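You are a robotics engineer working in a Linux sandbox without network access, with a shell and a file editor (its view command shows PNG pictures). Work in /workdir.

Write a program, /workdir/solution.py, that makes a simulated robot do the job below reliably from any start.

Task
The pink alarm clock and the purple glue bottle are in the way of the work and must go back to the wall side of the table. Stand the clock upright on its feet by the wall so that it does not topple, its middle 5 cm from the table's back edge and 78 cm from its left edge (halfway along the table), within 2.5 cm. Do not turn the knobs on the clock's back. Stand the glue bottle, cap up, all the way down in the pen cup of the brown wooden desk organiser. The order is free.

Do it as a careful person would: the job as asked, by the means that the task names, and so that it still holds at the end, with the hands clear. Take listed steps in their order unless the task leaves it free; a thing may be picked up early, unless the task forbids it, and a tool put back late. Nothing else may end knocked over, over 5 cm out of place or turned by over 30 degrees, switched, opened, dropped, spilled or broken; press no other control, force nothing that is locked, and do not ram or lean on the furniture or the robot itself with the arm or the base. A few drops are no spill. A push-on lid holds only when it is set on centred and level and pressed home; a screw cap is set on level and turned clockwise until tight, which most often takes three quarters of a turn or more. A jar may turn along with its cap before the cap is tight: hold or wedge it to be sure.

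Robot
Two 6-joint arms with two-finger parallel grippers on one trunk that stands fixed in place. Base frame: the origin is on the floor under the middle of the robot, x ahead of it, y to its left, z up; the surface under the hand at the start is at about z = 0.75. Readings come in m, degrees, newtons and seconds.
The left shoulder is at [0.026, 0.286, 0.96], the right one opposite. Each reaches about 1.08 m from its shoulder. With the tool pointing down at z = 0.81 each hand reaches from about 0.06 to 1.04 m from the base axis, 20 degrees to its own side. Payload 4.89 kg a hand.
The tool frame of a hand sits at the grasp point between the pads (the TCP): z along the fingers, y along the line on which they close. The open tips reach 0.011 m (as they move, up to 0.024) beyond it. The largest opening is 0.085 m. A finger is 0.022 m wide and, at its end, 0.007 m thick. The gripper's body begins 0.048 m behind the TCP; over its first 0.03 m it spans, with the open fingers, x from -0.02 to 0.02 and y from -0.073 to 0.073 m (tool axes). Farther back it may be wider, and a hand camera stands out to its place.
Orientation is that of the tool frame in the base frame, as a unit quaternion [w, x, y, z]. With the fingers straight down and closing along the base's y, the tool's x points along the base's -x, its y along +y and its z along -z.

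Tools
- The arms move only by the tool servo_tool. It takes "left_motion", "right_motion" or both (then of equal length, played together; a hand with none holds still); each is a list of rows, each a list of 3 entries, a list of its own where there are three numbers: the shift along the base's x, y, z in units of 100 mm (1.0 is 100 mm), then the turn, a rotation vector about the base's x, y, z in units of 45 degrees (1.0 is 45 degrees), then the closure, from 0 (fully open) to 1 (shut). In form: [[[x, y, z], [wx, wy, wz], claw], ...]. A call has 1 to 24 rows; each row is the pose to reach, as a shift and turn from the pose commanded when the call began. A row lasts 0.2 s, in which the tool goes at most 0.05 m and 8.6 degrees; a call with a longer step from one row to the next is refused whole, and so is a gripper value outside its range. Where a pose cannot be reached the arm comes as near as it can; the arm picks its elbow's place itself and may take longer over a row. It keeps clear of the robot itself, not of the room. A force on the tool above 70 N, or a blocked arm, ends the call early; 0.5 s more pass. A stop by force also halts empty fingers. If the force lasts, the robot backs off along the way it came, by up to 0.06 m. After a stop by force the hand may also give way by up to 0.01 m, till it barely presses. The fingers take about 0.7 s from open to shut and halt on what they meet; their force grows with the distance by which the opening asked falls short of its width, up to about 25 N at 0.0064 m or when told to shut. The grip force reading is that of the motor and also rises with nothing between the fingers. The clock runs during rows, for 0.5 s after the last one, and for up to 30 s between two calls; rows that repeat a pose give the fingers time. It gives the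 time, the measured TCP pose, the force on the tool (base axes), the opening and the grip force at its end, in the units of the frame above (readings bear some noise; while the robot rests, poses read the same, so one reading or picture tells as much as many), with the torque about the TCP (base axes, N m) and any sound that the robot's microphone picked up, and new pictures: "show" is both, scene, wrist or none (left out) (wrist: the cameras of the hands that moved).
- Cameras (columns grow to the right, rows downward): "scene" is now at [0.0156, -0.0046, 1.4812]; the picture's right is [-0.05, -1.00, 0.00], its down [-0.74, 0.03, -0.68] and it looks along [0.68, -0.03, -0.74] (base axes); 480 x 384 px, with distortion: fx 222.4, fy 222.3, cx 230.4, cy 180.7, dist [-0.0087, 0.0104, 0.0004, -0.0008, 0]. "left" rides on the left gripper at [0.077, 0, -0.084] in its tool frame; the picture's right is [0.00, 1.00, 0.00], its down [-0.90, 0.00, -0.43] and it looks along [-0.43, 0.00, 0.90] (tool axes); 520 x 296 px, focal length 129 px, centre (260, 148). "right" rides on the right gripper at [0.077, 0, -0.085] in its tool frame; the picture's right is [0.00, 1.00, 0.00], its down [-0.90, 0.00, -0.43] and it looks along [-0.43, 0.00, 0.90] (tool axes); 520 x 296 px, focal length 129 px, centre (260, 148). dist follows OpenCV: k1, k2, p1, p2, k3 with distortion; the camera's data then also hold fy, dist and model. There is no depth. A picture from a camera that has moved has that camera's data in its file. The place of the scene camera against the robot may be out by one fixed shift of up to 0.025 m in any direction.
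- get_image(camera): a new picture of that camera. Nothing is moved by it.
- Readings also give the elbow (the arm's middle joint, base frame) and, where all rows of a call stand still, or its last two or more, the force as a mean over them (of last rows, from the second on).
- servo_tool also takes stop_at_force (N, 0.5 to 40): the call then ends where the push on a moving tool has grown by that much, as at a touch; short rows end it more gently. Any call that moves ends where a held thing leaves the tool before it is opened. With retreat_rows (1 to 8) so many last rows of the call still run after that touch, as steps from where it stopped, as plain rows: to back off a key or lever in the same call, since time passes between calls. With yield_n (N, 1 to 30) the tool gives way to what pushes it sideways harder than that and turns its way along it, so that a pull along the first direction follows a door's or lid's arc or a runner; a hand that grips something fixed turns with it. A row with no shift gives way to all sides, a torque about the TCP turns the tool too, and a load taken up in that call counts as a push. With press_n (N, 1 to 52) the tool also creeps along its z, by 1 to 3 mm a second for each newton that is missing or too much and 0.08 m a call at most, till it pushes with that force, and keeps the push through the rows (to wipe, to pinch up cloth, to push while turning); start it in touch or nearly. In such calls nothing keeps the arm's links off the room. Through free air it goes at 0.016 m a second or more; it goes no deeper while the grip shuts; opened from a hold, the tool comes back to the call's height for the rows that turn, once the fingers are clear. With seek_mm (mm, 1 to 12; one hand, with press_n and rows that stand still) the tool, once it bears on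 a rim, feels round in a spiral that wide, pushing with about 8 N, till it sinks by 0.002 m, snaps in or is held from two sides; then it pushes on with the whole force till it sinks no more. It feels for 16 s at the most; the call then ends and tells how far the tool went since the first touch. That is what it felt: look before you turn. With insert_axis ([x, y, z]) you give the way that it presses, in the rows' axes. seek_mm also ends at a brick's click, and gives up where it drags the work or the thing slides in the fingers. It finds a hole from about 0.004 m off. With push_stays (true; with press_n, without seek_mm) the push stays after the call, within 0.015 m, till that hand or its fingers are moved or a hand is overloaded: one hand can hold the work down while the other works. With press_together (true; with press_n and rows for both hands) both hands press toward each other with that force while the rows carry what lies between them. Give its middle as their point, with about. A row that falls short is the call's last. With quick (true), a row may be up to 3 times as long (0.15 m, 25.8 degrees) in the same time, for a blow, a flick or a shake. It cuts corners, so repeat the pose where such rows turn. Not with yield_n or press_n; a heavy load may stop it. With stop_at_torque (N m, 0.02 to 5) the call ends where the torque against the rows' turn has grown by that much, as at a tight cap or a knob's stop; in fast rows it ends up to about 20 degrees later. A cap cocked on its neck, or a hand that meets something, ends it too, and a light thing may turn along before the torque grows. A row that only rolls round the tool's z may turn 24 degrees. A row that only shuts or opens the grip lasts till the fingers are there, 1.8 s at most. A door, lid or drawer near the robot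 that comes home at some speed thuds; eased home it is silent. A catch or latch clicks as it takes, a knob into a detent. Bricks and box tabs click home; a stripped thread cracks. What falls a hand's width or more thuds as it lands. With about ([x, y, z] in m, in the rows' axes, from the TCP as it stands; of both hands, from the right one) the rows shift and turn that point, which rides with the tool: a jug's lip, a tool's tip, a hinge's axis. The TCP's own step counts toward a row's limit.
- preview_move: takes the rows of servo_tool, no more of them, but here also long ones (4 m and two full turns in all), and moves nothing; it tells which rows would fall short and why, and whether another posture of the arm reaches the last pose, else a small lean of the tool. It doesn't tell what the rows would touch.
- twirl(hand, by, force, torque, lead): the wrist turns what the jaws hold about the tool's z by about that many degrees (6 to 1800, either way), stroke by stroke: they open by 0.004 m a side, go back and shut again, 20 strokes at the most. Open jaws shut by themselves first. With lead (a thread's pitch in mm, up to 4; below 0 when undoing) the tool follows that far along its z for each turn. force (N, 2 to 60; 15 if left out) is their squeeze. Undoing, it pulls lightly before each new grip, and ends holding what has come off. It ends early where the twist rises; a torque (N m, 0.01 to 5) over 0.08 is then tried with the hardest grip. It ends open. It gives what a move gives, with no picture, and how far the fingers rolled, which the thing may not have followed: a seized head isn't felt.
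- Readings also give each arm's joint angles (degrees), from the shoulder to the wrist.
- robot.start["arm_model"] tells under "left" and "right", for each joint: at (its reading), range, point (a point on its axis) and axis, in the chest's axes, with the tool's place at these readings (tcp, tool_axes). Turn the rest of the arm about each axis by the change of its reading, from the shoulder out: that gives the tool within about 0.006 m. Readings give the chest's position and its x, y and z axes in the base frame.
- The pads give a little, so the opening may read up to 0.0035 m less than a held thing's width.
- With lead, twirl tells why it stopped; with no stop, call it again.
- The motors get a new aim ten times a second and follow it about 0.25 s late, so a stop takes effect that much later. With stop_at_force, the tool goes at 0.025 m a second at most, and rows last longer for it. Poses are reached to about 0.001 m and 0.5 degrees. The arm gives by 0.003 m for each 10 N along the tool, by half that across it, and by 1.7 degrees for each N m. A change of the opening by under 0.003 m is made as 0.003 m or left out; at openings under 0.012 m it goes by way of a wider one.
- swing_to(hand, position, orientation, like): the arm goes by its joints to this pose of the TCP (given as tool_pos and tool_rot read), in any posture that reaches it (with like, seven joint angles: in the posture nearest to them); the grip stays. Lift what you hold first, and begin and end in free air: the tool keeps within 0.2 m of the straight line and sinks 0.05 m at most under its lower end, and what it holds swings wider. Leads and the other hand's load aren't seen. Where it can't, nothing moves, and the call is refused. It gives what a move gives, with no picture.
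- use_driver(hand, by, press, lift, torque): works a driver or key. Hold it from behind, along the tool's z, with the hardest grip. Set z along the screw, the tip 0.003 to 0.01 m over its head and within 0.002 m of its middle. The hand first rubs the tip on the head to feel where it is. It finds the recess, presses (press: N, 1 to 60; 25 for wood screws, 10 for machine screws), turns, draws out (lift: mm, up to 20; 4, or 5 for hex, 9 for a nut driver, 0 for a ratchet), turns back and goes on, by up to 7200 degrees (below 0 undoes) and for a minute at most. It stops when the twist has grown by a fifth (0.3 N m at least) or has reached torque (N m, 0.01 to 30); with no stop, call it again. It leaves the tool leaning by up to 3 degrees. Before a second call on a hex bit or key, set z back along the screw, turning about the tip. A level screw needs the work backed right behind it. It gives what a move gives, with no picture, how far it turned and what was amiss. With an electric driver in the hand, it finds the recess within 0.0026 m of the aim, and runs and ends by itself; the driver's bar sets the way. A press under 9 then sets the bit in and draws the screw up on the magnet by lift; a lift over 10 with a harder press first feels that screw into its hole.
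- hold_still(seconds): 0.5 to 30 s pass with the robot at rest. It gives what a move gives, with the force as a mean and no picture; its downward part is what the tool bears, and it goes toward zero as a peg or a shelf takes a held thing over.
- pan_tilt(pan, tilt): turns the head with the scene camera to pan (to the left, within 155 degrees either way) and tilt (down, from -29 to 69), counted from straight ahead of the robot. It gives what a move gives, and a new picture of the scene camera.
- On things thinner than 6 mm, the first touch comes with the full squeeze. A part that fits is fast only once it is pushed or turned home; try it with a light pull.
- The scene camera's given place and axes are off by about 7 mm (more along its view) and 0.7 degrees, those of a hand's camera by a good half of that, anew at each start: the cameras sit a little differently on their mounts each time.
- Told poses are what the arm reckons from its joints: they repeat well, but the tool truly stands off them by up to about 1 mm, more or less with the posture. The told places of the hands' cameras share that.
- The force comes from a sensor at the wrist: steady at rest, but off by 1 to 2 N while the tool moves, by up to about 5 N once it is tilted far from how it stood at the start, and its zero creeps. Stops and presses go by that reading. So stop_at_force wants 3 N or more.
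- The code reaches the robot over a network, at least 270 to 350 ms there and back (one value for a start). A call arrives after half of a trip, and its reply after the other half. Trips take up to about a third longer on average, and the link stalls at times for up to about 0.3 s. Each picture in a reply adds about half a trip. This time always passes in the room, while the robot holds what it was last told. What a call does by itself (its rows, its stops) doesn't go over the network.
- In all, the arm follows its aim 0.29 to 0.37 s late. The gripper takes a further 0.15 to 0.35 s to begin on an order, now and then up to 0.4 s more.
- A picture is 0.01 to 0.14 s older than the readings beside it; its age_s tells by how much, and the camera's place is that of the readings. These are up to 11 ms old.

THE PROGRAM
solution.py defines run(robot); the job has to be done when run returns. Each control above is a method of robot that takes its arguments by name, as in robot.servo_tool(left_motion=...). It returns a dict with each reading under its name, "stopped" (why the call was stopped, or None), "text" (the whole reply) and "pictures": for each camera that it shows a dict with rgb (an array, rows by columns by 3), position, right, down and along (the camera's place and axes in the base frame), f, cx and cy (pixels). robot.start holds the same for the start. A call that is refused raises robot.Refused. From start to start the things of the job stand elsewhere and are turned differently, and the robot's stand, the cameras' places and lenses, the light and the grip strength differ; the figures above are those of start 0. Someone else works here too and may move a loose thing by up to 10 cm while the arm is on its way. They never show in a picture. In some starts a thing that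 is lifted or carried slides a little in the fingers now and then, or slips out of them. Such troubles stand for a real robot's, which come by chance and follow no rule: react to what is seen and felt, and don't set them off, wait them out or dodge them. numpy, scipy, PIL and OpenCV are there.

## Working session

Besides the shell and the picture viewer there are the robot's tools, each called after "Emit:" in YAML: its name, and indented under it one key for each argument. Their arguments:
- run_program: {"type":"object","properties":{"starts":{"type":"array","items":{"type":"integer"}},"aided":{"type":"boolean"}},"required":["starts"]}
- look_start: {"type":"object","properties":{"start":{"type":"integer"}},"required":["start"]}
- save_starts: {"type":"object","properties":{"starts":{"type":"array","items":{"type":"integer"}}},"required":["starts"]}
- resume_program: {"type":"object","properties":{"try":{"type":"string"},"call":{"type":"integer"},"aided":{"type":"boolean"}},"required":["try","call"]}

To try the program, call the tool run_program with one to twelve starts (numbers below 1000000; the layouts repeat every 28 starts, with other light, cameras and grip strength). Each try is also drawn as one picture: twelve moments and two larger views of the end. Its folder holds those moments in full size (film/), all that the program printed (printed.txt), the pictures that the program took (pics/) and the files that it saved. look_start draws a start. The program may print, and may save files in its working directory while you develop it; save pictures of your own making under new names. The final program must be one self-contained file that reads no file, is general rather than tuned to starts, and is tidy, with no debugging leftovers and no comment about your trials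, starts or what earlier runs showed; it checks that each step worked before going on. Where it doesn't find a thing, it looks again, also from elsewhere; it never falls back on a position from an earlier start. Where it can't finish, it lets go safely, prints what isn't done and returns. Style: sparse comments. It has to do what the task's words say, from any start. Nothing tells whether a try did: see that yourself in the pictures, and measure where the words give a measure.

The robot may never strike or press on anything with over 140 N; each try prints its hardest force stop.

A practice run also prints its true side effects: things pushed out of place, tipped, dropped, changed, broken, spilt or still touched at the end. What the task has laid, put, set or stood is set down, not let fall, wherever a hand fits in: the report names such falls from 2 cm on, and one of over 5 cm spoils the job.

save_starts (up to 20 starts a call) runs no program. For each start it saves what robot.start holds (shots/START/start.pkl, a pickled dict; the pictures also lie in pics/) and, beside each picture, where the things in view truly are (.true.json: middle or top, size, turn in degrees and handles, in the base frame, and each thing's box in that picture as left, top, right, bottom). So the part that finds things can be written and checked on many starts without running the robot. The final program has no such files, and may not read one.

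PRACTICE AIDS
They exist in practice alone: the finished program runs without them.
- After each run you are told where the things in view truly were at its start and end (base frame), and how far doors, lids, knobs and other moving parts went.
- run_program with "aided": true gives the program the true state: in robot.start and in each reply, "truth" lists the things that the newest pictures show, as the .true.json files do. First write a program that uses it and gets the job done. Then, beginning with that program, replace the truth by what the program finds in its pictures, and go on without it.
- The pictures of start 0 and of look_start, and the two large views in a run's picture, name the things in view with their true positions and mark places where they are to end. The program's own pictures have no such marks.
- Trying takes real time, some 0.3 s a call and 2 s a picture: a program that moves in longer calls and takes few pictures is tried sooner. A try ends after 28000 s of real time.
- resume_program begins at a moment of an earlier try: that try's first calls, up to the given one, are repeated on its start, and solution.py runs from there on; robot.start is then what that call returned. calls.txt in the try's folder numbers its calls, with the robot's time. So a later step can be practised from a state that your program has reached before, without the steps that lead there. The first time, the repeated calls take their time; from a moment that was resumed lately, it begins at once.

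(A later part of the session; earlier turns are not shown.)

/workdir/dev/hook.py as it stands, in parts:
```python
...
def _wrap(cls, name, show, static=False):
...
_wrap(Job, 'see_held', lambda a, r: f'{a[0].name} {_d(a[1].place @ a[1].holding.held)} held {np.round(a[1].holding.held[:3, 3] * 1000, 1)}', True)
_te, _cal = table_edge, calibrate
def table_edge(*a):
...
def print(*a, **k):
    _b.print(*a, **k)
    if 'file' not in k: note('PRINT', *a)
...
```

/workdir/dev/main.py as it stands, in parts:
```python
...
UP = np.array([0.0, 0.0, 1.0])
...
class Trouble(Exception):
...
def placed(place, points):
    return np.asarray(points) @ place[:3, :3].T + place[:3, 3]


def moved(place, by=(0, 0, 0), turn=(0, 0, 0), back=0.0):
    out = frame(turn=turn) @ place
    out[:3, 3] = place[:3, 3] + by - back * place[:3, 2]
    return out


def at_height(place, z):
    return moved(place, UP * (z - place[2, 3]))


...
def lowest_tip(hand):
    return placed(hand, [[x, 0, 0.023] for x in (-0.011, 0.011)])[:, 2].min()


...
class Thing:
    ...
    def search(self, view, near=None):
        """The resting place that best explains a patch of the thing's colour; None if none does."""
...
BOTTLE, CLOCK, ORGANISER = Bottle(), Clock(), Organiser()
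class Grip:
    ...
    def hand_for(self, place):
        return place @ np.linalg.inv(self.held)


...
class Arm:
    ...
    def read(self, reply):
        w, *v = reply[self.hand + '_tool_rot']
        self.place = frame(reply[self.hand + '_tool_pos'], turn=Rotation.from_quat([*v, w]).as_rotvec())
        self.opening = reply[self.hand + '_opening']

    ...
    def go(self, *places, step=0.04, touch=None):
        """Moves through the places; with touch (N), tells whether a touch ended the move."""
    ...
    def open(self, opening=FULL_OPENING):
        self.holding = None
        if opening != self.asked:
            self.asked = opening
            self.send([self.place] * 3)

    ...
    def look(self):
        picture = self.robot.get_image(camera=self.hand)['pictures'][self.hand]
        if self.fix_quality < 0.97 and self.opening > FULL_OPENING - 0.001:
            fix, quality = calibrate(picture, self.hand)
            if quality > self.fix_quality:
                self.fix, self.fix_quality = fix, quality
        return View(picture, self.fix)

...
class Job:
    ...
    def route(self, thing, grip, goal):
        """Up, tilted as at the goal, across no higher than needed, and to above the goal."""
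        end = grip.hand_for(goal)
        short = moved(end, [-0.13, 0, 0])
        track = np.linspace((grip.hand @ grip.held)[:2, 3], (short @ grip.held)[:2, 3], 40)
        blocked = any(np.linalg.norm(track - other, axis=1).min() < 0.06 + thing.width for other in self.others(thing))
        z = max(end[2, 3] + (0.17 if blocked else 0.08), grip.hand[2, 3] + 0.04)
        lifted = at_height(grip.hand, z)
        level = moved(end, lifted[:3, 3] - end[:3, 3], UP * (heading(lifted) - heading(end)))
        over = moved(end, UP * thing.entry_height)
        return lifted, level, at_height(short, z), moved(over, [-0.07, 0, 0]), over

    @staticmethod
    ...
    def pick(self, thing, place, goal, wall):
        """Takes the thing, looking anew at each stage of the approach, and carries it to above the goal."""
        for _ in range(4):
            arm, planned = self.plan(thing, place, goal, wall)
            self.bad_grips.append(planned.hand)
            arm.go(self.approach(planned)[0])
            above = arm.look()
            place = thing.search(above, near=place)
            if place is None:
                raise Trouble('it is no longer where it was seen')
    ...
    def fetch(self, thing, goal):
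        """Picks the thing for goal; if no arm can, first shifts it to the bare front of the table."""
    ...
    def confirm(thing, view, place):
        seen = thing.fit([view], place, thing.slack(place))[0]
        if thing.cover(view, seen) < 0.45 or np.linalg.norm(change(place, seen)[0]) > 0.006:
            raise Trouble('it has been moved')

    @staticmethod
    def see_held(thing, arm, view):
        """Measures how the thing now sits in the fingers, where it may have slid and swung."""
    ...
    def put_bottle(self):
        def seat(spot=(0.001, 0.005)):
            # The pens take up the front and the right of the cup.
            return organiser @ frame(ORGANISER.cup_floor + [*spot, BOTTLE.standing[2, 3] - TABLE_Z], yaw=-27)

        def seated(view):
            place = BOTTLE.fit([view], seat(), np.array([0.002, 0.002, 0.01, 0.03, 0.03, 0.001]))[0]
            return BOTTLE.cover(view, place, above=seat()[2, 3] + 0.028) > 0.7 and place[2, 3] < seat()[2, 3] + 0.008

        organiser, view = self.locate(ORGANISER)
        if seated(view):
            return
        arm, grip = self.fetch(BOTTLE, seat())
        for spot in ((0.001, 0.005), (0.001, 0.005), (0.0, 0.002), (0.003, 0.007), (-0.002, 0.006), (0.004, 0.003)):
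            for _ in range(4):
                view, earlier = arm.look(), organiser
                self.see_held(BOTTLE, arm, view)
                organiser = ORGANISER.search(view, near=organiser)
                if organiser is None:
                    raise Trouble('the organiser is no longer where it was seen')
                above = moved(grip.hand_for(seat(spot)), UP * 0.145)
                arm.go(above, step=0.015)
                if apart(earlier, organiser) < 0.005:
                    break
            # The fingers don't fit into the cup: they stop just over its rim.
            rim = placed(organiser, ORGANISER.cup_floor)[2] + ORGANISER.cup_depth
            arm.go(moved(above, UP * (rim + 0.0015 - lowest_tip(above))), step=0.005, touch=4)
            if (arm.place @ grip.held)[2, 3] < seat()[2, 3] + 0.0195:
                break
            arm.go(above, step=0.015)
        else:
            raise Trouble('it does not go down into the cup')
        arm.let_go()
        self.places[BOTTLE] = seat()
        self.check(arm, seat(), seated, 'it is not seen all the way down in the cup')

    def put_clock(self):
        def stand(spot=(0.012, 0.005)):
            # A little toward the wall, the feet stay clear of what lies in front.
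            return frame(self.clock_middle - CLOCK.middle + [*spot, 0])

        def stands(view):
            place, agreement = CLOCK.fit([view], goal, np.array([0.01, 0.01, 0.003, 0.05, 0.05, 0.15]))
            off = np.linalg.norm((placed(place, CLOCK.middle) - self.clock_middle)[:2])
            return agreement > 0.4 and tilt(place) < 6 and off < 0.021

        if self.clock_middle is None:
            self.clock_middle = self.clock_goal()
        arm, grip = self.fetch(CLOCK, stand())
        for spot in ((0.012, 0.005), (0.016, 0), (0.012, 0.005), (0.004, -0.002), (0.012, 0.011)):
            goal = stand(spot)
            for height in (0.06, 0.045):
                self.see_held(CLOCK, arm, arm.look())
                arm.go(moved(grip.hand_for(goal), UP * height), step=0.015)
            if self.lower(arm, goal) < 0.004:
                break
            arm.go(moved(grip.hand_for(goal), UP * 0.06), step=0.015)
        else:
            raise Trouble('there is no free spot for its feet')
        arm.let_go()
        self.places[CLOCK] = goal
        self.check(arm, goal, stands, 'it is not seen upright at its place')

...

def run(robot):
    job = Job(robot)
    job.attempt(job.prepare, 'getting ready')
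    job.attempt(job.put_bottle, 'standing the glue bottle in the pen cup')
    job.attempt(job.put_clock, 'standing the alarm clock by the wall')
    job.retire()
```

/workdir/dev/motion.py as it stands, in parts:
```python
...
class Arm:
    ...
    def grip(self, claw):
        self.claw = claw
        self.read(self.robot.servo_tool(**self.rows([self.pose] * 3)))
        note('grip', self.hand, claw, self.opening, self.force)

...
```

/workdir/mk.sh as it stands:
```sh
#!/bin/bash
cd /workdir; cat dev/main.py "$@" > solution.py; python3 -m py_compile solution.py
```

View /tmp/a.png

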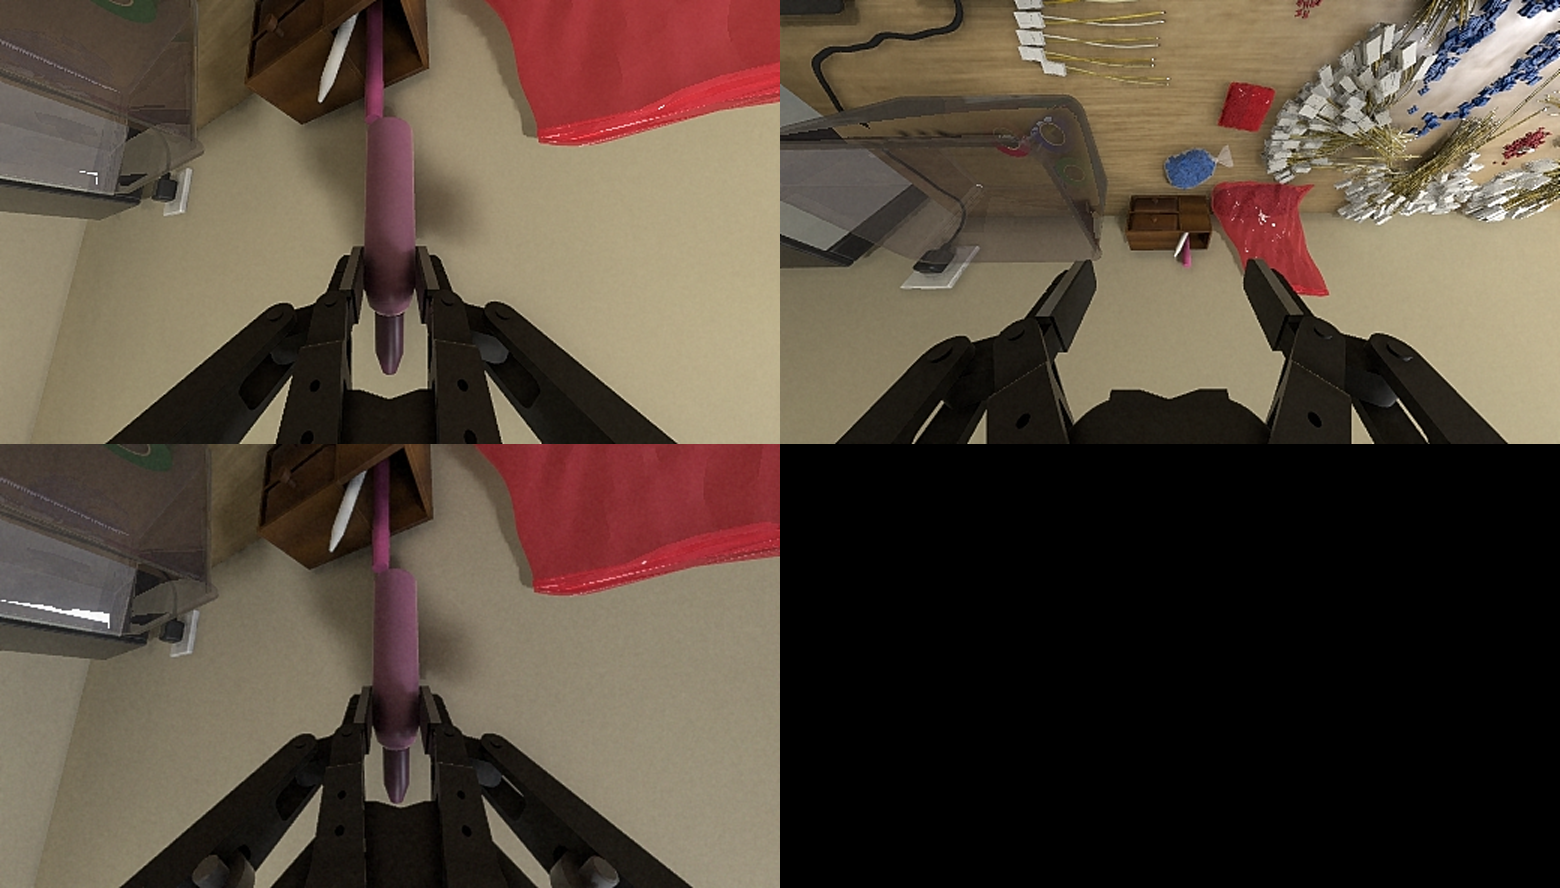

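```bash
cd /workdir && python3 - <<'E'
s=open('dev/main.py').read()
old=s[s.index("        arm, grip = self.fetch(BOTTLE, seat())"):s.index("        else:\n            raise Trouble('it does not go down into the cup')")]
new='''        arm, grip = self.fetch(BOTTLE, seat())
        view = arm.look()
        self.see_held(BOTTLE, arm, view)
        organiser = ORGANISER.search(view, near=organiser)
        if organiser is None:
            raise Trouble('the organiser is no longer where it was seen')
        for spot in ((0.001, 0.005), (0.001, 0.005), (0.0, 0.002), (0.003, 0.007), (-0.002, 0.006), (0.004, 0.003)):
            arm.go(moved(grip.hand_for(seat(spot)), UP * 0.145), step=0.015)
            view = arm.look()
            self.see_held(BOTTLE, arm, view)
            organiser = self.confirm(ORGANISER, view, organiser)
            above = moved(grip.hand_for(seat(spot)), UP * 0.145)
            # The fingers don't fit into the cup: they stop just over its rim.
            rim = placed(organiser, ORGANISER.cup_floor)[2] + ORGANISER.cup_depth
            arm.go(above, moved(above, UP * (rim + 0.0015 - lowest_tip(above))), step=0.005, touch=4)
            if (arm.place @ grip.held)[2, 3] < seat()[2, 3] + 0.0195:
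                break
'''
s=s.replace(old,new)
s=s.replace("""            raise Trouble('it has been moved')
""","""            raise Trouble(f'{thing.name} has been moved')
        return seen
""")
old=s[s.index('''        """Up, tilted as at the goal'''):s.index("        end = grip.hand_for(goal)\n        short")]
s=s.replace(old,'''        """Up, tilted as at the goal, across no higher than needed, and to where the goal is in full view."""\n''')
old="""        over = moved(end, UP * thing.entry_height)
        return lifted, level, at_height(short, z), moved(over, [-0.07, 0, 0]), over
"""
assert old in s
s=s.replace(old,"""        return lifted, level, at_height(short, z), moved(end, [-0.07, 0, thing.entry_height])
""")
s=s.replace("and carries it to above the goal.","and carries it up to the goal.")
old="""            for height in (0.06, 0.045):
                self.see_held(CLOCK, arm, arm.look())
                arm.go(moved(grip.hand_for(goal), UP * height), step=0.015)
"""
new="""            for height in (0.07, 0.045):
                self.see_held(CLOCK, arm, arm.look())
                arm.go(moved(grip.hand_for(goal), UP * height), step=0.015)
"""
assert old in s
s=s.replace(old,new)
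open('dev/main.py','w').write(s)
E
./mk.sh dev/hook.py; sed -n '/def put_bottle/,/def put_clock/p' dev/main.py; awk '/see_held the alarm/{p=1} p{print}' runs/039_start58/notes.txt | cut -c1-170 | grep -v get_image;  awk '/see_held the glue/{p=1} p{print} /edge 1/{exit}' runs/039_start60/notes.txt | cut -c1-170 | grep -v get_image | head -12
```

```text
    def put_bottle(self):
        def seat(spot=(0.001, 0.005)):
            # The pens take up the front and the right of the cup.
            return organiser @ frame(ORGANISER.cup_floor + [*spot, BOTTLE.standing[2, 3] - TABLE_Z], yaw=-27)

        def seated(view):
            place = BOTTLE.fit([view], seat(), np.array([0.002, 0.002, 0.01, 0.03, 0.03, 0.001]))[0]
            return BOTTLE.cover(view, place, above=seat()[2, 3] + 0.028) > 0.7 and place[2, 3] < seat()[2, 3] + 0.008

        organiser, view = self.locate(ORGANISER)
        if seated(view):
            return
        arm, grip = self.fetch(BOTTLE, seat())
        view = arm.look()
        self.see_held(BOTTLE, arm, view)
        organiser = ORGANISER.search(view, near=organiser)
        if organiser is None:
            raise Trouble('the organiser is no longer where it was seen')
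        for spot in ((0.001, 0.005), (0.001, 0.005), (0.0, 0.002), (0.003, 0.007), (-0.002, 0.006), (0.004, 0.003)):
            arm.go(moved(grip.hand_for(seat(spot)), UP * 0.145), step=0.015)
            view = arm.look()
            self.see_held(BOTTLE, arm, view)
            organiser = self.confirm(ORGANISER, view, organiser)
            above = moved(grip.hand_for(seat(spot)), UP * 0.145)
            # The fingers don't fit into the cup: they stop just over its rim.
            rim = placed(organiser, ORGANISER.cup_floor)[2] + ORGANISER.cup_depth
            arm.go(above, moved(above, UP * (rim + 0.0015 - lowest_tip(above))), step=0.005, touch=4)
            if (arm.place @ grip.held)[2, 3] < seat()[2, 3] + 0.0195:
                break
        else:
            raise Trouble('it does not go down into the cup')
        arm.let_go()
        self.places[BOTTLE] = seat()
        self.check(arm, seat(), seated, 'it is not seen all the way down in the cup')

    def put_clock(self):
   see_held the alarm clock [0.9517 0.1277 0.8785] yaw -12.4 tilt 7.1 held [26.4  3.6 16.3]
76 servo left 142.7 [0.9595, 0.1261, 0.9021] [-0.4, -0.9, -2.7] 0.0799  
   see_held the alarm clock [0.953  0.1251 0.8717] yaw 0.7 tilt 0.8 held [26.3  3.8 16. ]
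78 servo left 144.7 [0.9602, 0.1248, 0.8862] [0.3, -0.8, -1.6] 0.0799  
79 servo left 146.8 [0.9606, 0.1261, 0.8563] [0.6, -0.2, -1.9] 0.0799  
80 servo left 149.2 [0.9604, 0.1266, 0.842] [-0.3, -1.4, 0.1] 0.0799 stopped in row 8 (left hand): the force on the tool changed by as much 
   lower gap 0.0007
81 servo left 151.1 [0.9605, 0.1267, 0.842] [0.5, -1.5, 0.1] 0.0851  
82 servo left 153.1 [0.9094, 0.1218, 0.89] [0.6, -0.7, -1.0] 0.0851  
   fit the alarm clock [0.9514 0.1252 0.8109] yaw -1.6 tilt 0.7 q 0.79 moved [-2.4  0.8 -0.1] [-0.6 -0.5 -1.6]
84 servo left 155.2 [0.9097, 0.1218, 1.0003] [-0.6, 0.4, -0.2] 0.0851  
85 servo left 158.6 [0.6496, 0.2996, 1.2995] [-0.2, -0.5, -0.3] 0.0851  
   see_held the glue bottle [ 0.9682 -0.1311  0.9578] yaw -26.0 tilt 1.7 held [26.5 -0.1 44.1]
   search the desk organiser [ 0.9657 -0.1809  0.7963] yaw -0.3 tilt 0.0
59 servo right 117.4 [0.9549, -0.1222, 1.016] [-2.0, 1.5, -0.7] 0.0301  
60 servo right 123.2 [0.9551, -0.1227, 0.8979] [-1.0, 1.1, 0.2] 0.0301  
61 servo right 125.8 [0.9543, -0.1229, 0.8721] [-0.4, 1.5, 1.6] 0.0301 stopped in row 6 (right hand): the force on the tool changed by as muc 
62 servo right 127.8 [0.9543, -0.1229, 0.8721] [-0.8, 1.6, 0.6] 0.0381  
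63 servo right 130.1 [0.909, -0.0988, 0.92] [-1.0, 1.4, -0.2] 0.0381  
64 servo right 132.6 [0.9088, -0.0985, 0.92] [-1.0, 1.1, -0.7] 0.0848  
   fit the glue bottle [ 0.967  -0.1304  0.823 ] yaw -27.3 tilt 0.2 q 0.23 moved [ 0.  -1.   0.7] [-0.   0.2 -0. ]
66 servo right 134.7 [0.9091, -0.0986, 0.999] [-1.7, 0.9, -0.4] 0.0848  
67 servo right 138.4 [0.6499, -0.2998, 1.3009] [-1.3, 1.8, 0.8] 0.0848  
69 servo left 142.7 [0.6999, 0.7506, 1.03] [0.6, -0.8, 0.8] 0.0851  
```

```bash
cd /workdir && python3 - <<'E'
s=open('dev/main.py').read()
old="""seat()[2, 3] + 0.0195:
                break
"""
s=s.replace(old,old+"            arm.go(above, step=0.015)\n")
open('dev/main.py','w').write(s)
h=open('dev/hook.py').read()
h=h.replace("def run(robot):\n","def run(robot):\n")
open('dev/hook.py','w').write(h)
E
./mk.sh dev/hook.py
```

```text
(no output)
```

Emit:
run_program:
  starts: [57,85,61,62,63,64,65,66,67,68,69,70]

```text
start 57: the program ran to its end; ended at 148 s after 86 calls; force stops 0; side effects: none; picture: runs/040_start57/film.png
truly, at the start (base frame, m): alarm clock middle [0.51, -0.091, 0.821], turned -90.0 degrees; work table middle [0.649, 0.12, 0.375], turned -90.0 degrees; glue bottle middle [0.354, 0.021, 0.818], turned 148.0 degrees; organiser pen cup top [1.016, -0.134, 0.754], turned -90.0 degrees; checker power switch middle [0.638, -0.297, 0.791], turned to -12.0 degrees (shut -12.0, open 12.0); checker test key middle [0.638, -0.335, 0.794], slid to -0.0 (shut 0.0, open 0.003); flexible wire lead middle [0.591, 0.136, 0.754], turned 80.0 degrees; glue bottle cap middle [0.354, 0.021, 0.88], turned 148.0 degrees; clip checker middle [0.665, -0.335, 0.778], turned -90.0 degrees; pass tray middle [0.553, -0.197, 0.763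], turned -90.0 degrees; rework tray middle [0.553, -0.377, 0.763], turned -90.0 degrees; banded lead hank middle [0.661, 0.042, 0.769], turned -90.0 degrees; flexible wire lead middle [0.625, 0.009, 0.783], turned 122.0 degrees; flexible wire lead middle [0.728, -0.312, 0.754], turned -178.0 degrees; flexible wire lead middle [0.651, 0.01, 0.775], turned 135.0 degrees; flexible wire lead middle [0.741, -0.318, 0.754], turned 179.0 degrees
truly, at the end (base frame, m): alarm clock middle [1.002, 0.123, 0.821], turned -90.0 degrees; work table middle [0.649, 0.12, 0.375], turned -90.0 degrees; glue bottle middle [1.017, -0.129, 0.822], turned -178.0 degrees; organiser pen cup top [1.016, -0.134, 0.754], turned -90.0 degrees
truly, parts that move: checker power switch turns from -12 (shut) to 12 (open) degrees: -12 at the start, -12 to -12 on the way, -12 at the end; checker test key slides from 0 (shut) to 3 (open) mm: -0 at the start, -0 to -0 on the way, -0 at the end; organiser upper drawer slides from 0 (shut) to 42 (open) mm: 0 at the start, 0 to 0 on the way, 0 at the end; organiser lower drawer slides from 0 (shut) to 42 (open) mm: 0 at the start, 0 to 0 on the way, 0 at the end

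start 85: the program ran to its end; ended at 201 s after 121 calls; force stops 0; side effects: none; picture: runs/040_start85/film.png
truly, at the start (base frame, m): alarm clock middle [0.51, -0.091, 0.821], turned -90.0 degrees; work table middle [0.649, 0.12, 0.375], turned -90.0 degrees; glue bottle middle [0.354, 0.021, 0.818], turned 148.0 degrees; organiser pen cup top [1.016, -0.134, 0.754], turned -90.0 degrees; checker power switch middle [0.638, -0.297, 0.791], turned to -12.0 degrees (shut -12.0, open 12.0); checker test key middle [0.638, -0.335, 0.794], slid to -0.0 (shut 0.0, open 0.003); clip checker middle [0.665, -0.335, 0.778], turned -90.0 degrees; pass tray middle [0.553, -0.197, 0.763], turned -90.0 degrees; rework tray middle [0.553, -0.377, 0.763], turned -90.0 degrees; flexible wire lead middle [0.728, -0.312, 0.754], turned -178.0 degrees; clock alarm knob middle [0.533, -0.075, 0.813], turned to -0.0 degrees (shut 0.0, open 360.0); flexible wire lead middle [0.741, -0.318, 0.754], turned 179.0 degrees; flexible wire lead middle [0.754, -0.324, 0.754], turned 177.0 degrees; flexible wire lead middle [0.591, 0.136, 0.754], turned 80.0 degrees; flexible wire lead middle [0.767, -0.33, 0.754], turned 175.0 degrees; flexible wire lead middle [0.78, -0.312, 0.754], turned 173.0 degrees
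truly, at the end (base frame, m): alarm clock middle [1.005, 0.123, 0.821], turned -90.0 degrees; work table middle [0.649, 0.12, 0.375], turned -90.0 degrees; glue bottle middle [1.018, -0.128, 0.822], turned 143.0 degrees; organiser pen cup top [1.016, -0.134, 0.754], turned -90.0 degrees
truly, parts that move: checker power switch turns from -12 (shut) to 12 (open) degrees: -12 at the start, -12 to -12 on the way, -12 at the end; checker test key slides from 0 (shut) to 3 (open) mm: -0 at the start, -0 to -0 on the way, -0 at the end; clock alarm knob turns from 0 (shut) to 360 (open) degrees: -0 at the start, -0 to -0 on the way, -0 at the end; organiser upper drawer slides from 0 (shut) to 42 (open) mm: 0 at the start, 0 to 0 on the way, 0 at the end; organiser lower drawer slides from 0 (shut) to 42 (open) mm: 0 at the start, 0 to 0 on the way, 0 at the end
standing the glue bottle in the pen cup: it slipped out of the fingers

start 61: the program ran to its end; ended at 140 s after 76 calls; force stops 0; side effects: none; picture: runs/040_start61/film.png
truly, at the start (base frame, m): alarm clock middle [0.46, -0.091, 0.821], turned -90.0 degrees; work table middle [0.599, 0.12, 0.375], turned -90.0 degrees; glue bottle middle [0.27, -0.063, 0.818], turned 150.0 degrees; organiser pen cup top [0.966, -0.134, 0.754], turned -90.0 degrees; checker power switch middle [0.588, -0.297, 0.791], turned to -12.0 degrees (shut -12.0, open 12.0); checker test key middle [0.588, -0.335, 0.794], slid to -0.0 (shut 0.0, open 0.003); flexible wire lead middle [0.541, 0.136, 0.754], turned 80.0 degrees; clip checker middle [0.615, -0.335, 0.778], turned -90.0 degrees; flexible wire lead middle [0.575, 0.01, 0.783], turned 122.0 degrees; banded lead hank middle [0.611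, 0.042, 0.769], turned -90.0 degrees; flexible wire lead middle [0.601, 0.01, 0.775], turned 135.0 degrees; flexible wire lead middle [0.678, -0.312, 0.754], turned -178.0 degrees; flexible wire lead middle [0.691, -0.318, 0.754], turned 179.0 degrees; flexible wire lead middle [0.704, -0.324, 0.754], turned 177.0 degrees; flexible wire lead middle [0.73, -0.312, 0.754], turned 173.0 degrees; flexible wire lead middle [0.717, -0.33, 0.754], turned 175.0 degrees
truly, at the end (base frame, m): alarm clock middle [0.954, 0.124, 0.821], turned -93.0 degrees; work table middle [0.599, 0.12, 0.375], turned -90.0 degrees; glue bottle middle [0.969, -0.128, 0.822], turned -164.0 degrees; organiser pen cup top [0.966, -0.134, 0.754], turned -90.0 degrees
truly, parts that move: checker power switch turns from -12 (shut) to 12 (open) degrees: -12 at the start, -12 to -12 on the way, -12 at the end; checker test key slides from 0 (shut) to 3 (open) mm: -0 at the start, -0 to -0 on the way, -0 at the end; alarm switch slides from 0 (shut) to 9 (open) mm: 0 at the start, 0 to 0 on the way, 0 at the end; clock time knob turns from 0 (shut) to 360 (open) degrees: -0 at the start, -0 to -0 on the way, -0 at the end; organiser upper drawer slides from 0 (shut) to 42 (open) mm: 0 at the start, 0 to 0 on the way, 0 at the end; organiser lower drawer slides from 0 (shut) to 42 (open) mm: 0 at the start, 0 to 0 on the way, 0 at the end

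start 62: the program ran to its end; ended at 144 s after 77 calls; force stops 0; side effects: none; picture: runs/040_start62/film.png
truly, at the start (base frame, m): alarm clock middle [0.46, -0.091, 0.821], turned -90.0 degrees; work table middle [0.599, 0.12, 0.375], turned -90.0 degrees; glue bottle middle [0.276, 0.215, 0.818], turned 32.0 degrees; organiser pen cup top [0.966, -0.134, 0.754], turned -90.0 degrees; checker test key middle [0.588, -0.335, 0.794], slid to -0.0 (shut 0.0, open 0.003); checker power switch middle [0.588, -0.297, 0.791], turned to -12.0 degrees (shut -12.0, open 12.0); clip checker middle [0.615, -0.335, 0.778], turned -90.0 degrees; flexible wire lead middle [0.691, -0.318, 0.754], turned 179.0 degrees; flexible wire lead middle [0.678, -0.312, 0.754], turned -178.0 degrees; flexible wire lead middle [0.704, -0.324, 0.754], turned 177.0 degrees; flexible wire lead middle [0.717, -0.33, 0.754], turned 175.0 degrees; flexible wire lead middle [0.73, -0.312, 0.754], turned 173.0 degrees; smoky storage box middle [0.835, -0.415, 0.825], turned -90.0 degrees; insulating tape roll middle [0.8, -0.34, 0.763], turned -90.0 degrees; insulating tape roll middle [0.805, -0.407, 0.763], turned -90.0 degrees; retainer clip middle [0.628, 0.193, 0.776], turned 36.0 degrees
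truly, at the end (base frame, m): alarm clock middle [0.952, 0.121, 0.821], turned -89.0 degrees; work table middle [0.599, 0.12, 0.375], turned -90.0 degrees; glue bottle middle [0.967, -0.129, 0.822], turned -75.0 degrees; organiser pen cup top [0.966, -0.134, 0.754], turned -90.0 degrees
truly, parts that move: checker test key slides from 0 (shut) to 3 (open) mm: -0 at the start, -0 to -0 on the way, -0 at the end; checker power switch turns from -12 (shut) to 12 (open) degrees: -12 at the start, -12 to -12 on the way, -12 at the end; organiser upper drawer slides from 0 (shut) to 42 (open) mm: 0 at the start, 0 to 0 on the way, 0 at the end; organiser lower drawer slides from 0 (shut) to 42 (open) mm: 0 at the start, 0 to 0 on the way, 0 at the end

start 63: the program ran to its end; ended at 171 s after 94 calls; force stops 0; side effects: none; picture: runs/040_start63/film.png
truly, at the start (base frame, m): alarm clock middle [0.46, -0.041, 0.821], turned -90.0 degrees; work table middle [0.599, 0.17, 0.375], turned -90.0 degrees; glue bottle middle [0.38, 0.086, 0.818], turned -32.0 degrees; organiser pen cup top [0.966, -0.084, 0.754], turned -90.0 degrees; checker test key middle [0.588, -0.285, 0.794], slid to -0.0 (shut 0.0, open 0.003); checker power switch middle [0.588, -0.247, 0.791], turned to -12.0 degrees (shut -12.0, open 12.0); clip checker middle [0.615, -0.285, 0.778], turned -90.0 degrees; flexible wire lead middle [0.691, -0.268, 0.754], turned 179.0 degrees; flexible wire lead middle [0.704, -0.274, 0.754], turned 177.0 degrees; flexible wire lead middle [0.678, -0.262, 0.754], turned -178.0 degrees; flexible wire lead middle [0.717, -0.28, 0.754], turned 175.0 degrees; flexible wire lead middle [0.73, -0.262, 0.754], turned 173.0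 degrees; smoky storage box middle [0.835, -0.365, 0.825], turned -90.0 degrees; insulating tape roll middle [0.8, -0.29, 0.763], turned -90.0 degrees; insulating tape roll middle [0.805, -0.357, 0.763], turned -90.0 degrees; insulating tape roll middle [0.865, -0.285, 0.763], turned -90.0 degrees
truly, at the end (base frame, m): alarm clock middle [0.954, 0.174, 0.821], turned -90.0 degrees; work table middle [0.599, 0.17, 0.375], turned -90.0 degrees; glue bottle middle [0.966, -0.079, 0.822], turned -102.0 degrees; organiser pen cup top [0.966, -0.084, 0.754], turned -90.0 degrees
truly, parts that move: checker test key slides from 0 (shut) to 3 (open) mm: -0 at the start, -0 to -0 on the way, -0 at the end; checker power switch turns from -12 (shut) to 12 (open) degrees: -12 at the start, -12 to -12 on the way, -12 at the end; organiser upper drawer slides from 0 (shut) to 42 (open) mm: 0 at the start, 0 to 0 on the way, 0 at the end; organiser lower drawer slides from 0 (shut) to 42 (open) mm: 0 at the start, 0 to 0 on the way, 0 at the end
standing the alarm clock by the wall: it slipped out of the fingers

start 64: the program ran to its end; ended at 141 s after 75 calls; force stops 0; side effects: none; picture: runs/040_start64/film.png
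truly, at the start (base frame, m): alarm clock middle [0.46, -0.291, 0.821], turned -90.0 degrees; work table middle [0.598, -0.08, 0.375], turned -90.0 degrees; glue bottle middle [0.314, 0.107, 0.818], turned -147.0 degrees; organiser pen cup top [0.966, -0.334, 0.754], turned -90.0 degrees; checker power switch middle [0.588, -0.497, 0.791], turned to -12.0 degrees (shut -12.0, open 12.0); checker test key middle [0.588, -0.535, 0.794], slid to -0.0 (shut 0.0, open 0.003); clip checker middle [0.615, -0.535, 0.778], turned -90.0 degrees; glue bottle cap middle [0.314, 0.107, 0.88], turned -147.0 degrees; flexible wire lead middle [0.678, -0.512, 0.754], turned -178.0 degrees; rework tray middle [0.503, -0.577, 0.763], turned -90.0 degrees; pass tray middle [0.503, -0.397, 0.763], turned -90.0 degrees; flexible wire lead middle [0.691, -0.518, 0.754], turned 179.0 degrees; flexible wire lead middle [0.704, -0.524, 0.754], turned 177.0 degrees; flexible wire lead middle [0.717, -0.53, 0.754], turned 175.0 degrees; flexible wire lead middle [0.73, -0.512, 0.754], turned 173.0 degrees; clock alarm knob middle [0.483, -0.275, 0.813], turned to -0.0 degrees (shut 0.0, open 360.0)
truly, at the end (base frame, m): alarm clock middle [0.953, -0.075, 0.821], turned -91.0 degrees; work table middle [0.598, -0.08, 0.375], turned -90.0 degrees; glue bottle middle [0.967, -0.329, 0.822], turned -100.0 degrees; organiser pen cup top [0.966, -0.334, 0.754], turned -90.0 degrees
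truly, parts that move: checker power switch turns from -12 (shut) to 12 (open) degrees: -12 at the start, -12 to -12 on the way, -12 at the end; checker test key slides from 0 (shut) to 3 (open) mm: -0 at the start, -0 to -0 on the way, -0 at the end; clock alarm knob turns from 0 (shut) to 360 (open) degrees: -0 at the start, -0 to -0 on the way, -0 at the end; organiser upper drawer slides from 0 (shut) to 42 (open) mm: 0 at the start, 0 to 0 on the way, 0 at the end; organiser lower drawer slides from 0 (shut) to 42 (open) mm: 0 at the start, 0 to 0 on the way, 0 at the end

start 65: the program ran to its end; ended at 141 s after 76 calls; force stops 0; side effects: none; picture: runs/040_start65/film.png
truly, at the start (base frame, m): alarm clock middle [0.46, -0.091, 0.821], turned -90.0 degrees; work table middle [0.599, 0.12, 0.375], turned -90.0 degrees; glue bottle middle [0.365, 0.145, 0.818], turned 1.0 degrees; organiser pen cup top [0.966, -0.134, 0.754], turned -90.0 degrees; checker power switch middle [0.588, -0.297, 0.791], turned to -12.0 degrees (shut -12.0, open 12.0); checker test key middle [0.588, -0.335, 0.794], slid to -0.0 (shut 0.0, open 0.003); clip checker middle [0.615, -0.335, 0.778], turned -90.0 degrees; flexible wire lead middle [0.678, -0.312, 0.754], turned -178.0 degrees; pass tray middle [0.503, -0.197, 0.763], turned -90.0 degrees; flexible wire lead middle [0.691, -0.318, 0.754], turned 179.0 degrees; rework tray middle [0.503, -0.377, 0.763], turned -90.0 degrees; flexible wire lead middle [0.704, -0.324, 0.754], turned 177.0 degrees; clock time knob middle [0.483, -0.107, 0.813], turned to -0.0 degrees (shut 0.0, open 360.0); alarm switch middle [0.482, -0.086, 0.831], slid to 0.0 (shut 0.0, open 0.009); flexible wire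 lead middle [0.717, -0.33, 0.754], turned 175.0 degrees; flexible wire lead middle [0.73, -0.312, 0.754], turned 173.0 degrees
truly, at the end (base frame, m): alarm clock middle [0.957, 0.124, 0.821], turned -89.0 degrees; work table middle [0.599, 0.12, 0.375], turned -90.0 degrees; glue bottle middle [0.967, -0.13, 0.822], turned 25.0 degrees; organiser pen cup top [0.966, -0.134, 0.754], turned -90.0 degrees
truly, parts that move: checker power switch turns from -12 (shut) to 12 (open) degrees: -12 at the start, -12 to -12 on the way, -12 at the end; checker test key slides from 0 (shut) to 3 (open) mm: -0 at the start, -0 to -0 on the way, -0 at the end; clock time knob turns from 0 (shut) to 360 (open) degrees: -0 at the start, -0 to -0 on the way, -0 at the end; alarm switch slides from 0 (shut) to 9 (open) mm: 0 at the start, 0 to 0 on the way, 0 at the end; organiser upper drawer slides from 0 (shut) to 42 (open) mm: 0 at the start, 0 to 0 on the way, 0 at the end; organiser lower drawer slides from 0 (shut) to 42 (open) mm: 0 at the start, 0 to 0 on the way, 0 at the end

start 66: the program ran to its end; ended at 145 s after 76 calls; force stops 0; side effects: none; picture: runs/040_start66/film.png
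truly, at the start (base frame, m): alarm clock middle [0.46, -0.091, 0.821], turned -90.0 degrees; work table middle [0.599, 0.12, 0.375], turned -90.0 degrees; glue bottle middle [0.378, 0.122, 0.818], turned -44.0 degrees; organiser pen cup top [0.966, -0.134, 0.754], turned -90.0 degrees; checker power switch middle [0.588, -0.297, 0.791], turned to -12.0 degrees (shut -12.0, open 12.0); checker test key middle [0.588, -0.335, 0.794], slid to -0.0 (shut 0.0, open 0.003); clip checker middle [0.615, -0.335, 0.778], turned -90.0 degrees; flexible wire lead middle [0.678, -0.312, 0.754], turned -178.0 degrees; flexible wire lead middle [0.691, -0.318, 0.754], turned 179.0 degrees; flexible wire lead middle [0.704, -0.324, 0.754], turned 177.0 degrees; stiff wire lead middle [0.74, 0.382, 0.769], turned -173.0 degrees; flexible wire lead middle [0.612, 0.462, 0.754], turned 26.0 degrees; flexible wire lead middle [0.541, 0.136, 0.754], turned 80.0 degrees; flexible wire lead middle [0.717, -0.33, 0.754], turned 175.0 degrees; flexible wire lead middle [0.73, -0.312, 0.754], turned 173.0 degrees; stiff wire lead middle [0.695, 0.44, 0.77], turned -11.0 degrees
truly, at the end (base frame, m): alarm clock middle [0.952, 0.124, 0.821], turned -91.0 degrees; work table middle [0.599, 0.12, 0.375], turned -90.0 degrees; glue bottle middle [0.966, -0.128, 0.822], turned -41.0 degrees; organiser pen cup top [0.966, -0.134, 0.754], turned -90.0 degrees
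truly, parts that move: checker power switch turns from -12 (shut) to 12 (open) degrees: -12 at the start, -12 to -12 on the way, -12 at the end; checker test key slides from 0 (shut) to 3 (open) mm: -0 at the start, -0 to -0 on the way, -0 at the end; clock time knob turns from 0 (shut) to 360 (open) degrees: -0 at the start, -0 to -0 on the way, -0 at the end; organiser upper drawer slides from 0 (shut) to 42 (open) mm: 0 at the start, 0 to 0 on the way, 0 at the end; organiser lower drawer slides from 0 (shut) to 42 (open) mm: 0 at the start, 0 to 0 on the way, 0 at the end

start 67: the program ran to its end; ended at 192 s after 99 calls; force stops 0; side effects: none; picture: runs/040_start67/film.png
truly, at the start (base frame, m): alarm clock middle [0.46, -0.091, 0.821], turned -90.0 degrees; work table middle [0.599, 0.12, 0.375], turned -90.0 degrees; glue bottle middle [0.276, 0.018, 0.818], turned -176.0 degrees; organiser pen cup top [0.966, -0.134, 0.754], turned -90.0 degrees; stiff wire lead middle [0.74, 0.382, 0.769], turned -173.0 degrees; stiff wire lead middle [0.741, 0.396, 0.765], turned 159.0 degrees; stiff wire lead middle [0.727, 0.436, 0.772], turned -168.0 degrees; stiff wire lead middle [0.715, 0.421, 0.766], turned -35.0 degrees; stiff wire lead middle [0.695, 0.44, 0.77], turned -11.0 degrees; stiff wire lead middle [0.707, 0.449, 0.77], turned -167.0 degrees; stiff wire lead middle [0.783, 0.397, 0.764], turned 5.0 degrees; stiff wire lead middle [0.745, 0.424, 0.761], turned 7.0 degrees; stiff wire lead middle [0.745, 0.435, 0.769], turned 171.0 degrees; stiff wire lead middle [0.694, 0.466, 0.775], turned -179.0 degrees; stiff wire lead middle [0.732, 0.453, 0.767], turned -10.0 degrees; stiff wire lead middle [0.714, 0.438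, 0.762], turned 31.0 degrees
truly, at the end (base frame, m): alarm clock middle [0.957, 0.124, 0.821], turned -91.0 degrees; work table middle [0.599, 0.12, 0.375], turned -90.0 degrees; glue bottle middle [0.969, -0.128, 0.822], turned -138.0 degrees; organiser pen cup top [0.966, -0.134, 0.754], turned -90.0 degrees
truly, parts that move: checker power switch turns from -12 (shut) to 12 (open) degrees: -12 at the start, -12 to -12 on the way, -12 at the end; checker test key slides from 0 (shut) to 3 (open) mm: -0 at the start, -0 to -0 on the way, -0 at the end; organiser upper drawer slides from 0 (shut) to 42 (open) mm: 0 at the start, 0 to 0 on the way, 0 at the end; organiser lower drawer slides from 0 (shut) to 42 (open) mm: 0 at the start, 0 to 0 on the way, 0 at the end
standing the glue bottle in the pen cup: it slipped out of the fingers

start 68: the program ran to its end; ended at 141 s after 76 calls; force stops 0; side effects: none; picture: runs/040_start68/film.png
truly, at the start (base frame, m): alarm clock middle [0.46, -0.091, 0.821], turned -90.0 degrees; work table middle [0.599, 0.12, 0.375], turned -90.0 degrees; glue bottle middle [0.421, 0.188, 0.818], turned -179.0 degrees; organiser pen cup top [0.966, -0.134, 0.754], turned -90.0 degrees; glue bottle cap middle [0.421, 0.188, 0.88], turned -179.0 degrees; checker power switch middle [0.588, -0.297, 0.791], turned to -12.0 degrees (shut -12.0, open 12.0); checker test key middle [0.588, -0.335, 0.794], slid to -0.0 (shut 0.0, open 0.003); clip checker middle [0.615, -0.335, 0.778], turned -90.0 degrees; flexible wire lead middle [0.678, -0.312, 0.754], turned -178.0 degrees; flexible wire lead middle [0.691, -0.318, 0.754], turned 179.0 degrees; flexible wire lead middle [0.704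, -0.324, 0.754], turned 177.0 degrees; flexible wire lead middle [0.717, -0.33, 0.754], turned 175.0 degrees; flexible wire lead middle [0.73, -0.312, 0.754], turned 173.0 degrees; flexible wire lead middle [0.541, 0.136, 0.754], turned 80.0 degrees; insulating tape roll middle [0.8, -0.34, 0.763], turned -90.0 degrees; smoky storage box middle [0.835, -0.415, 0.825], turned -90.0 degrees
truly, at the end (base frame, m): alarm clock middle [0.956, 0.123, 0.821], turned -89.0 degrees; work table middle [0.599, 0.12, 0.375], turned -90.0 degrees; glue bottle middle [0.966, -0.132, 0.822], turned 145.0 degrees; organiser pen cup top [0.966, -0.134, 0.754], turned -90.0 degrees
truly, parts that move: checker power switch turns from -12 (shut) to 12 (open) degrees: -12 at the start, -12 to -12 on the way, -12 at the end; checker test key slides from 0 (shut) to 3 (open) mm: -0 at the start, -0 to -0 on the way, -0 at the end; organiser upper drawer slides from 0 (shut) to 42 (open) mm: 0 at the start, 0 to 0 on the way, 0 at the end; organiser lower drawer slides from 0 (shut) to 42 (open) mm: 0 at the start, 0 to 0 on the way, 0 at the end

start 69: the program ran to its end; ended at 195 s after 98 calls; force stops 0; side effects: none; picture: runs/040_start69/film.png
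truly, at the start (base frame, m): alarm clock middle [0.46, -0.041, 0.821], turned -90.0 degrees; work table middle [0.599, 0.17, 0.375], turned -90.0 degrees; glue bottle middle [0.344, 0.128, 0.818], turned -110.0 degrees; organiser pen cup top [0.966, -0.084, 0.754], turned -90.0 degrees; checker test key middle [0.588, -0.285, 0.794], slid to -0.0 (shut 0.0, open 0.003); checker power switch middle [0.588, -0.247, 0.791], turned to -12.0 degrees (shut -12.0, open 12.0); clip checker middle [0.615, -0.285, 0.778], turned -90.0 degrees; stiff wire lead middle [0.74, 0.432, 0.769], turned -173.0 degrees; stiff wire lead middle [0.695, 0.49, 0.77], turned -11.0 degrees; flexible wire lead middle [0.612, 0.512, 0.754], turned 26.0 degrees; stiff wire lead middle [0.715, 0.471, 0.766], turned -35.0 degrees; stiff wire lead middle [0.741, 0.446, 0.765], turned 159.0 degrees; stiff wire lead middle [0.707, 0.499, 0.77], turned -167.0 degrees; flexible wire lead middle [0.678, -0.262, 0.754], turned -178.0 degrees; flexible wire lead middle [0.616, 0.53, 0.754], turned -141.0 degrees; stiff wire lead middle [0.727, 0.486, 0.772], turned -168.0 degrees
truly, at the end (base frame, m): alarm clock middle [0.957, 0.174, 0.821], turned -91.0 degrees; work table middle [0.599, 0.17, 0.375], turned -90.0 degrees; glue bottle middle [0.966, -0.078, 0.822], turned 171.0 degrees; organiser pen cup top [0.966, -0.084, 0.754], turned -90.0 degrees
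truly, parts that move: checker test key slides from 0 (shut) to 3 (open) mm: -0 at the start, -0 to -0 on the way, -0 at the end; checker power switch turns from -12 (shut) to 12 (open) degrees: -12 at the start, -12 to -12 on the way, -12 at the end; clock time knob turns from 0 (shut) to 360 (open) degrees: -0 at the start, -0 to -0 on the way, -0 at the end; alarm switch slides from 0 (shut) to 9 (open) mm: 0 at the start, 0 to 0 on the way, 0 at the end; organiser upper drawer slides from 0 (shut) to 42 (open) mm: 0 at the start, 0 to 0 on the way, 0 at the end; organiser lower drawer slides from 0 (shut) to 42 (open) mm: 0 at the start, 0 to 0 on the way, 0 at the end
standing the alarm clock by the wall: it slipped out of the fingers

start 70: the program ran to its end; ended at 143 s after 75 calls; force stops 0; side effects: none; picture: runs/040_start70/film.png
truly, at the start (base frame, m): alarm clock middle [0.46, -0.091, 0.821], turned -90.0 degrees; work table middle [0.599, 0.12, 0.375], turned -90.0 degrees; glue bottle middle [0.268, 0.275, 0.818], turned -103.0 degrees; organiser pen cup top [0.966, -0.134, 0.754], turned -90.0 degrees; checker power switch middle [0.588, -0.297, 0.791], turned to -12.0 degrees (shut -12.0, open 12.0); checker test key middle [0.588, -0.335, 0.794], slid to -0.0 (shut 0.0, open 0.003); flexible wire lead middle [0.541, 0.136, 0.754], turned 80.0 degrees; clip checker middle [0.615, -0.335, 0.778], turned -90.0 degrees; flexible wire lead middle [0.678, -0.312, 0.754], turned -178.0 degrees; flexible wire lead middle [0.691, -0.318, 0.754], turned 179.0 degrees; flexible wire lead middle [0.704, -0.324, 0.754], turned 177.0 degrees; flexible wire lead middle [0.73, -0.312, 0.754], turned 173.0 degrees; flexible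 wire lead middle [0.717, -0.33, 0.754], turned 175.0 degrees; glue bottle cap middle [0.268, 0.275, 0.88], turned -103.0 degrees; banded lead hank middle [0.611, 0.042, 0.769], turned -90.0 degrees; insulating tape roll middle [0.8, -0.34, 0.763], turned -90.0 degrees
truly, at the end (base frame, m): alarm clock middle [0.954, 0.124, 0.821], turned -89.0 degrees; work table middle [0.599, 0.12, 0.375], turned -90.0 degrees; glue bottle middle [0.968, -0.129, 0.822], turned 156.0 degrees; organiser pen cup top [0.966, -0.134, 0.754], turned -90.0 degrees
truly, parts that move: checker power switch turns from -12 (shut) to 12 (open) degrees: -12 at the start, -12 to -12 on the way, -12 at the end; checker test key slides from 0 (shut) to 3 (open) mm: -0 at the start, -0 to -0 on the way, -0 at the end; alarm switch slides from 0 (shut) to 9 (open) mm: 0 at the start, 0 to 0 on the way, 0 at the end; clock time knob turns from 0 (shut) to 360 (open) degrees: -0 at the start, -0 to -0 on the way, -0 at the end; organiser upper drawer slides from 0 (shut) to 42 (open) mm: 0 at the start, 0 to 0 on the way, 0 at the end; organiser lower drawer slides from 0 (shut) to 42 (open) mm: 0 at the start, 0 to 0 on the way, 0 at the end
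```

```bash
cd /workdir && python3 - <<'E'
h=open('dev/hook.py').read()
h=h.replace("_te, _cal =","_wrap(Thing, 'cover', lambda a, r: f'{a[0].name} {_in.stack(0)[2].function} {r:.2f}')\n_te, _cal =",1)
open('dev/hook.py','w').write(h)
E
./mk.sh dev/hook.py
cat > dev/falls.py <<'E'
import sys,re
for d in sys.argv[1:]:
    n=open(d+'/notes.txt').read().split('\n')
    for i,l in enumerate(n):
        if 'PRINT' in l and 'slipped' in l:
            name='glue' if 'glue' in l else 'alarm'
            plan=[m for m in n[:i] if m.strip().startswith('plan')][-1]
            k=max(j for j in range(i) if n[j].strip().startswith('plan'))
            nxt=[m for m in n[i:] if 'search the '+name in m]
            stop=n[i-1]
            print(d[5:],name,plan.strip()[5:],'| at',re.search(r'\[.*?\]',stop).group(0),re.search(r'row \d+',stop).group(0) if 'row' in stop else '', '| ->',nxt[1].split(' ',7)[-1] if len(nxt)>1 else None)
E
python3 dev/falls.py runs/031_* runs/035_* runs/039_* runs/040_*
```

```text
031_start14 alarm left [ 0.4613 -0.0909  0.83  ] yaw -3.8 tilt 130.0 | at [0.4593, -0.0909, 0.9092] row 4 | -> [ 0.4586 -0.0919  0.8109] yaw -4.4 tilt 0.0
031_start14 alarm left [ 0.4616 -0.0921  0.8299] yaw -4.4 tilt 130.0 | at [0.4585, -0.0922, 0.9101] row 4 | -> [ 0.4691 -0.1055  0.811 ] yaw -2.1 tilt 0.0
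031_start14 alarm left [ 0.4721 -0.1056  0.83  ] yaw -2.1 tilt 130.0 | at [0.4701, -0.1056, 0.9097] row 4 | -> [ 0.475  -0.1075  0.811 ] yaw -6.5 tilt 0.0
031_start3 alarm left [ 0.4611 -0.1408  0.83  ] yaw -2.9 tilt 130.0 | at [0.4595, -0.1416, 0.9057] row 4 | -> [ 0.4589 -0.1421  0.811 ] yaw -4.3 tilt 0.0
031_start3 alarm left [ 0.4619 -0.1423  0.83  ] yaw -4.3 tilt 130.0 | at [0.4606, -0.1428, 0.9061] row 4 | -> [ 0.4561 -0.1338  0.811 ] yaw 1.2 tilt 0.0
031_start5 glue right [ 0.2667 -0.0536  0.848 ] yaw -74.8 tilt 135.0 | at [0.5381, -0.0887, 1.0219] row 9 | -> [ 0.7394 -0.0809  0.7653] yaw -74.0 tilt 91.3
035_start28 alarm right [ 0.512  -0.2413  0.83  ] yaw -3.8 tilt 130.0 | at [0.5113, -0.2408, 0.9091] row 4 | -> [ 0.5404 -0.1567  0.7878] yaw 66.5 tilt 88.3
035_start28 alarm right [ 0.5409 -0.1538  0.7938] yaw 66.5 tilt 141.3 | at [0.5445, -0.1534, 0.8938] row 4 | -> [ 0.5665 -0.1735  0.7868] yaw 72.3 tilt 87.1
039_start37 glue right [0.3562 0.1533 0.848 ] yaw -42.7 tilt 135.0 | at [0.3573, 0.1518, 0.9314] row 4 | -> [0.3516 0.1423 0.818 ] yaw -0.9 tilt 0.0
039_start59 alarm left [ 0.4556 -0.1396  0.83  ] yaw 10.8 tilt 130.0 | at [0.4608, -0.1428, 0.9082] row 4 | -> [ 0.4525 -0.141   0.811 ] yaw 9.4 tilt 0.0
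039_start60 glue right [0.38   0.1455 0.848 ] yaw -30.5 tilt 135.0 | at [0.5347, 0.0527, 0.9321] row 6 | -> [0.4432 0.1086 0.818 ] yaw 0.5 tilt 0.0
040_start63 alarm left [ 0.4614 -0.0404  0.83  ] yaw -1.6 tilt 130.0 | at [0.4598, -0.0412, 0.9102] row 4 | -> [ 0.4634 -0.0251  0.811 ] yaw 2.7 tilt 0.0
040_start67 glue right [0.273  0.0305 0.848 ] yaw -75.9 tilt 135.0 | at [0.2737, 0.0309, 0.9485] row 5 | -> [0.2762 0.019  0.818 ] yaw -0.8 tilt 0.0
040_start69 alarm left [ 0.4623 -0.0413  0.83  ] yaw -4.6 tilt 130.0 | at [0.4604, -0.0415, 0.91] row 4 | -> [0.5669 0.0032 0.7828] yaw 110.3 tilt 69.0
040_start85 glue right [0.3475 0.0328 0.8463] yaw -59.3 tilt 125.0 | at [0.3487, 0.0313, 0.9645] row 5 | -> [0.3547 0.0231 0.818 ] yaw 0.3 tilt 0.0
```

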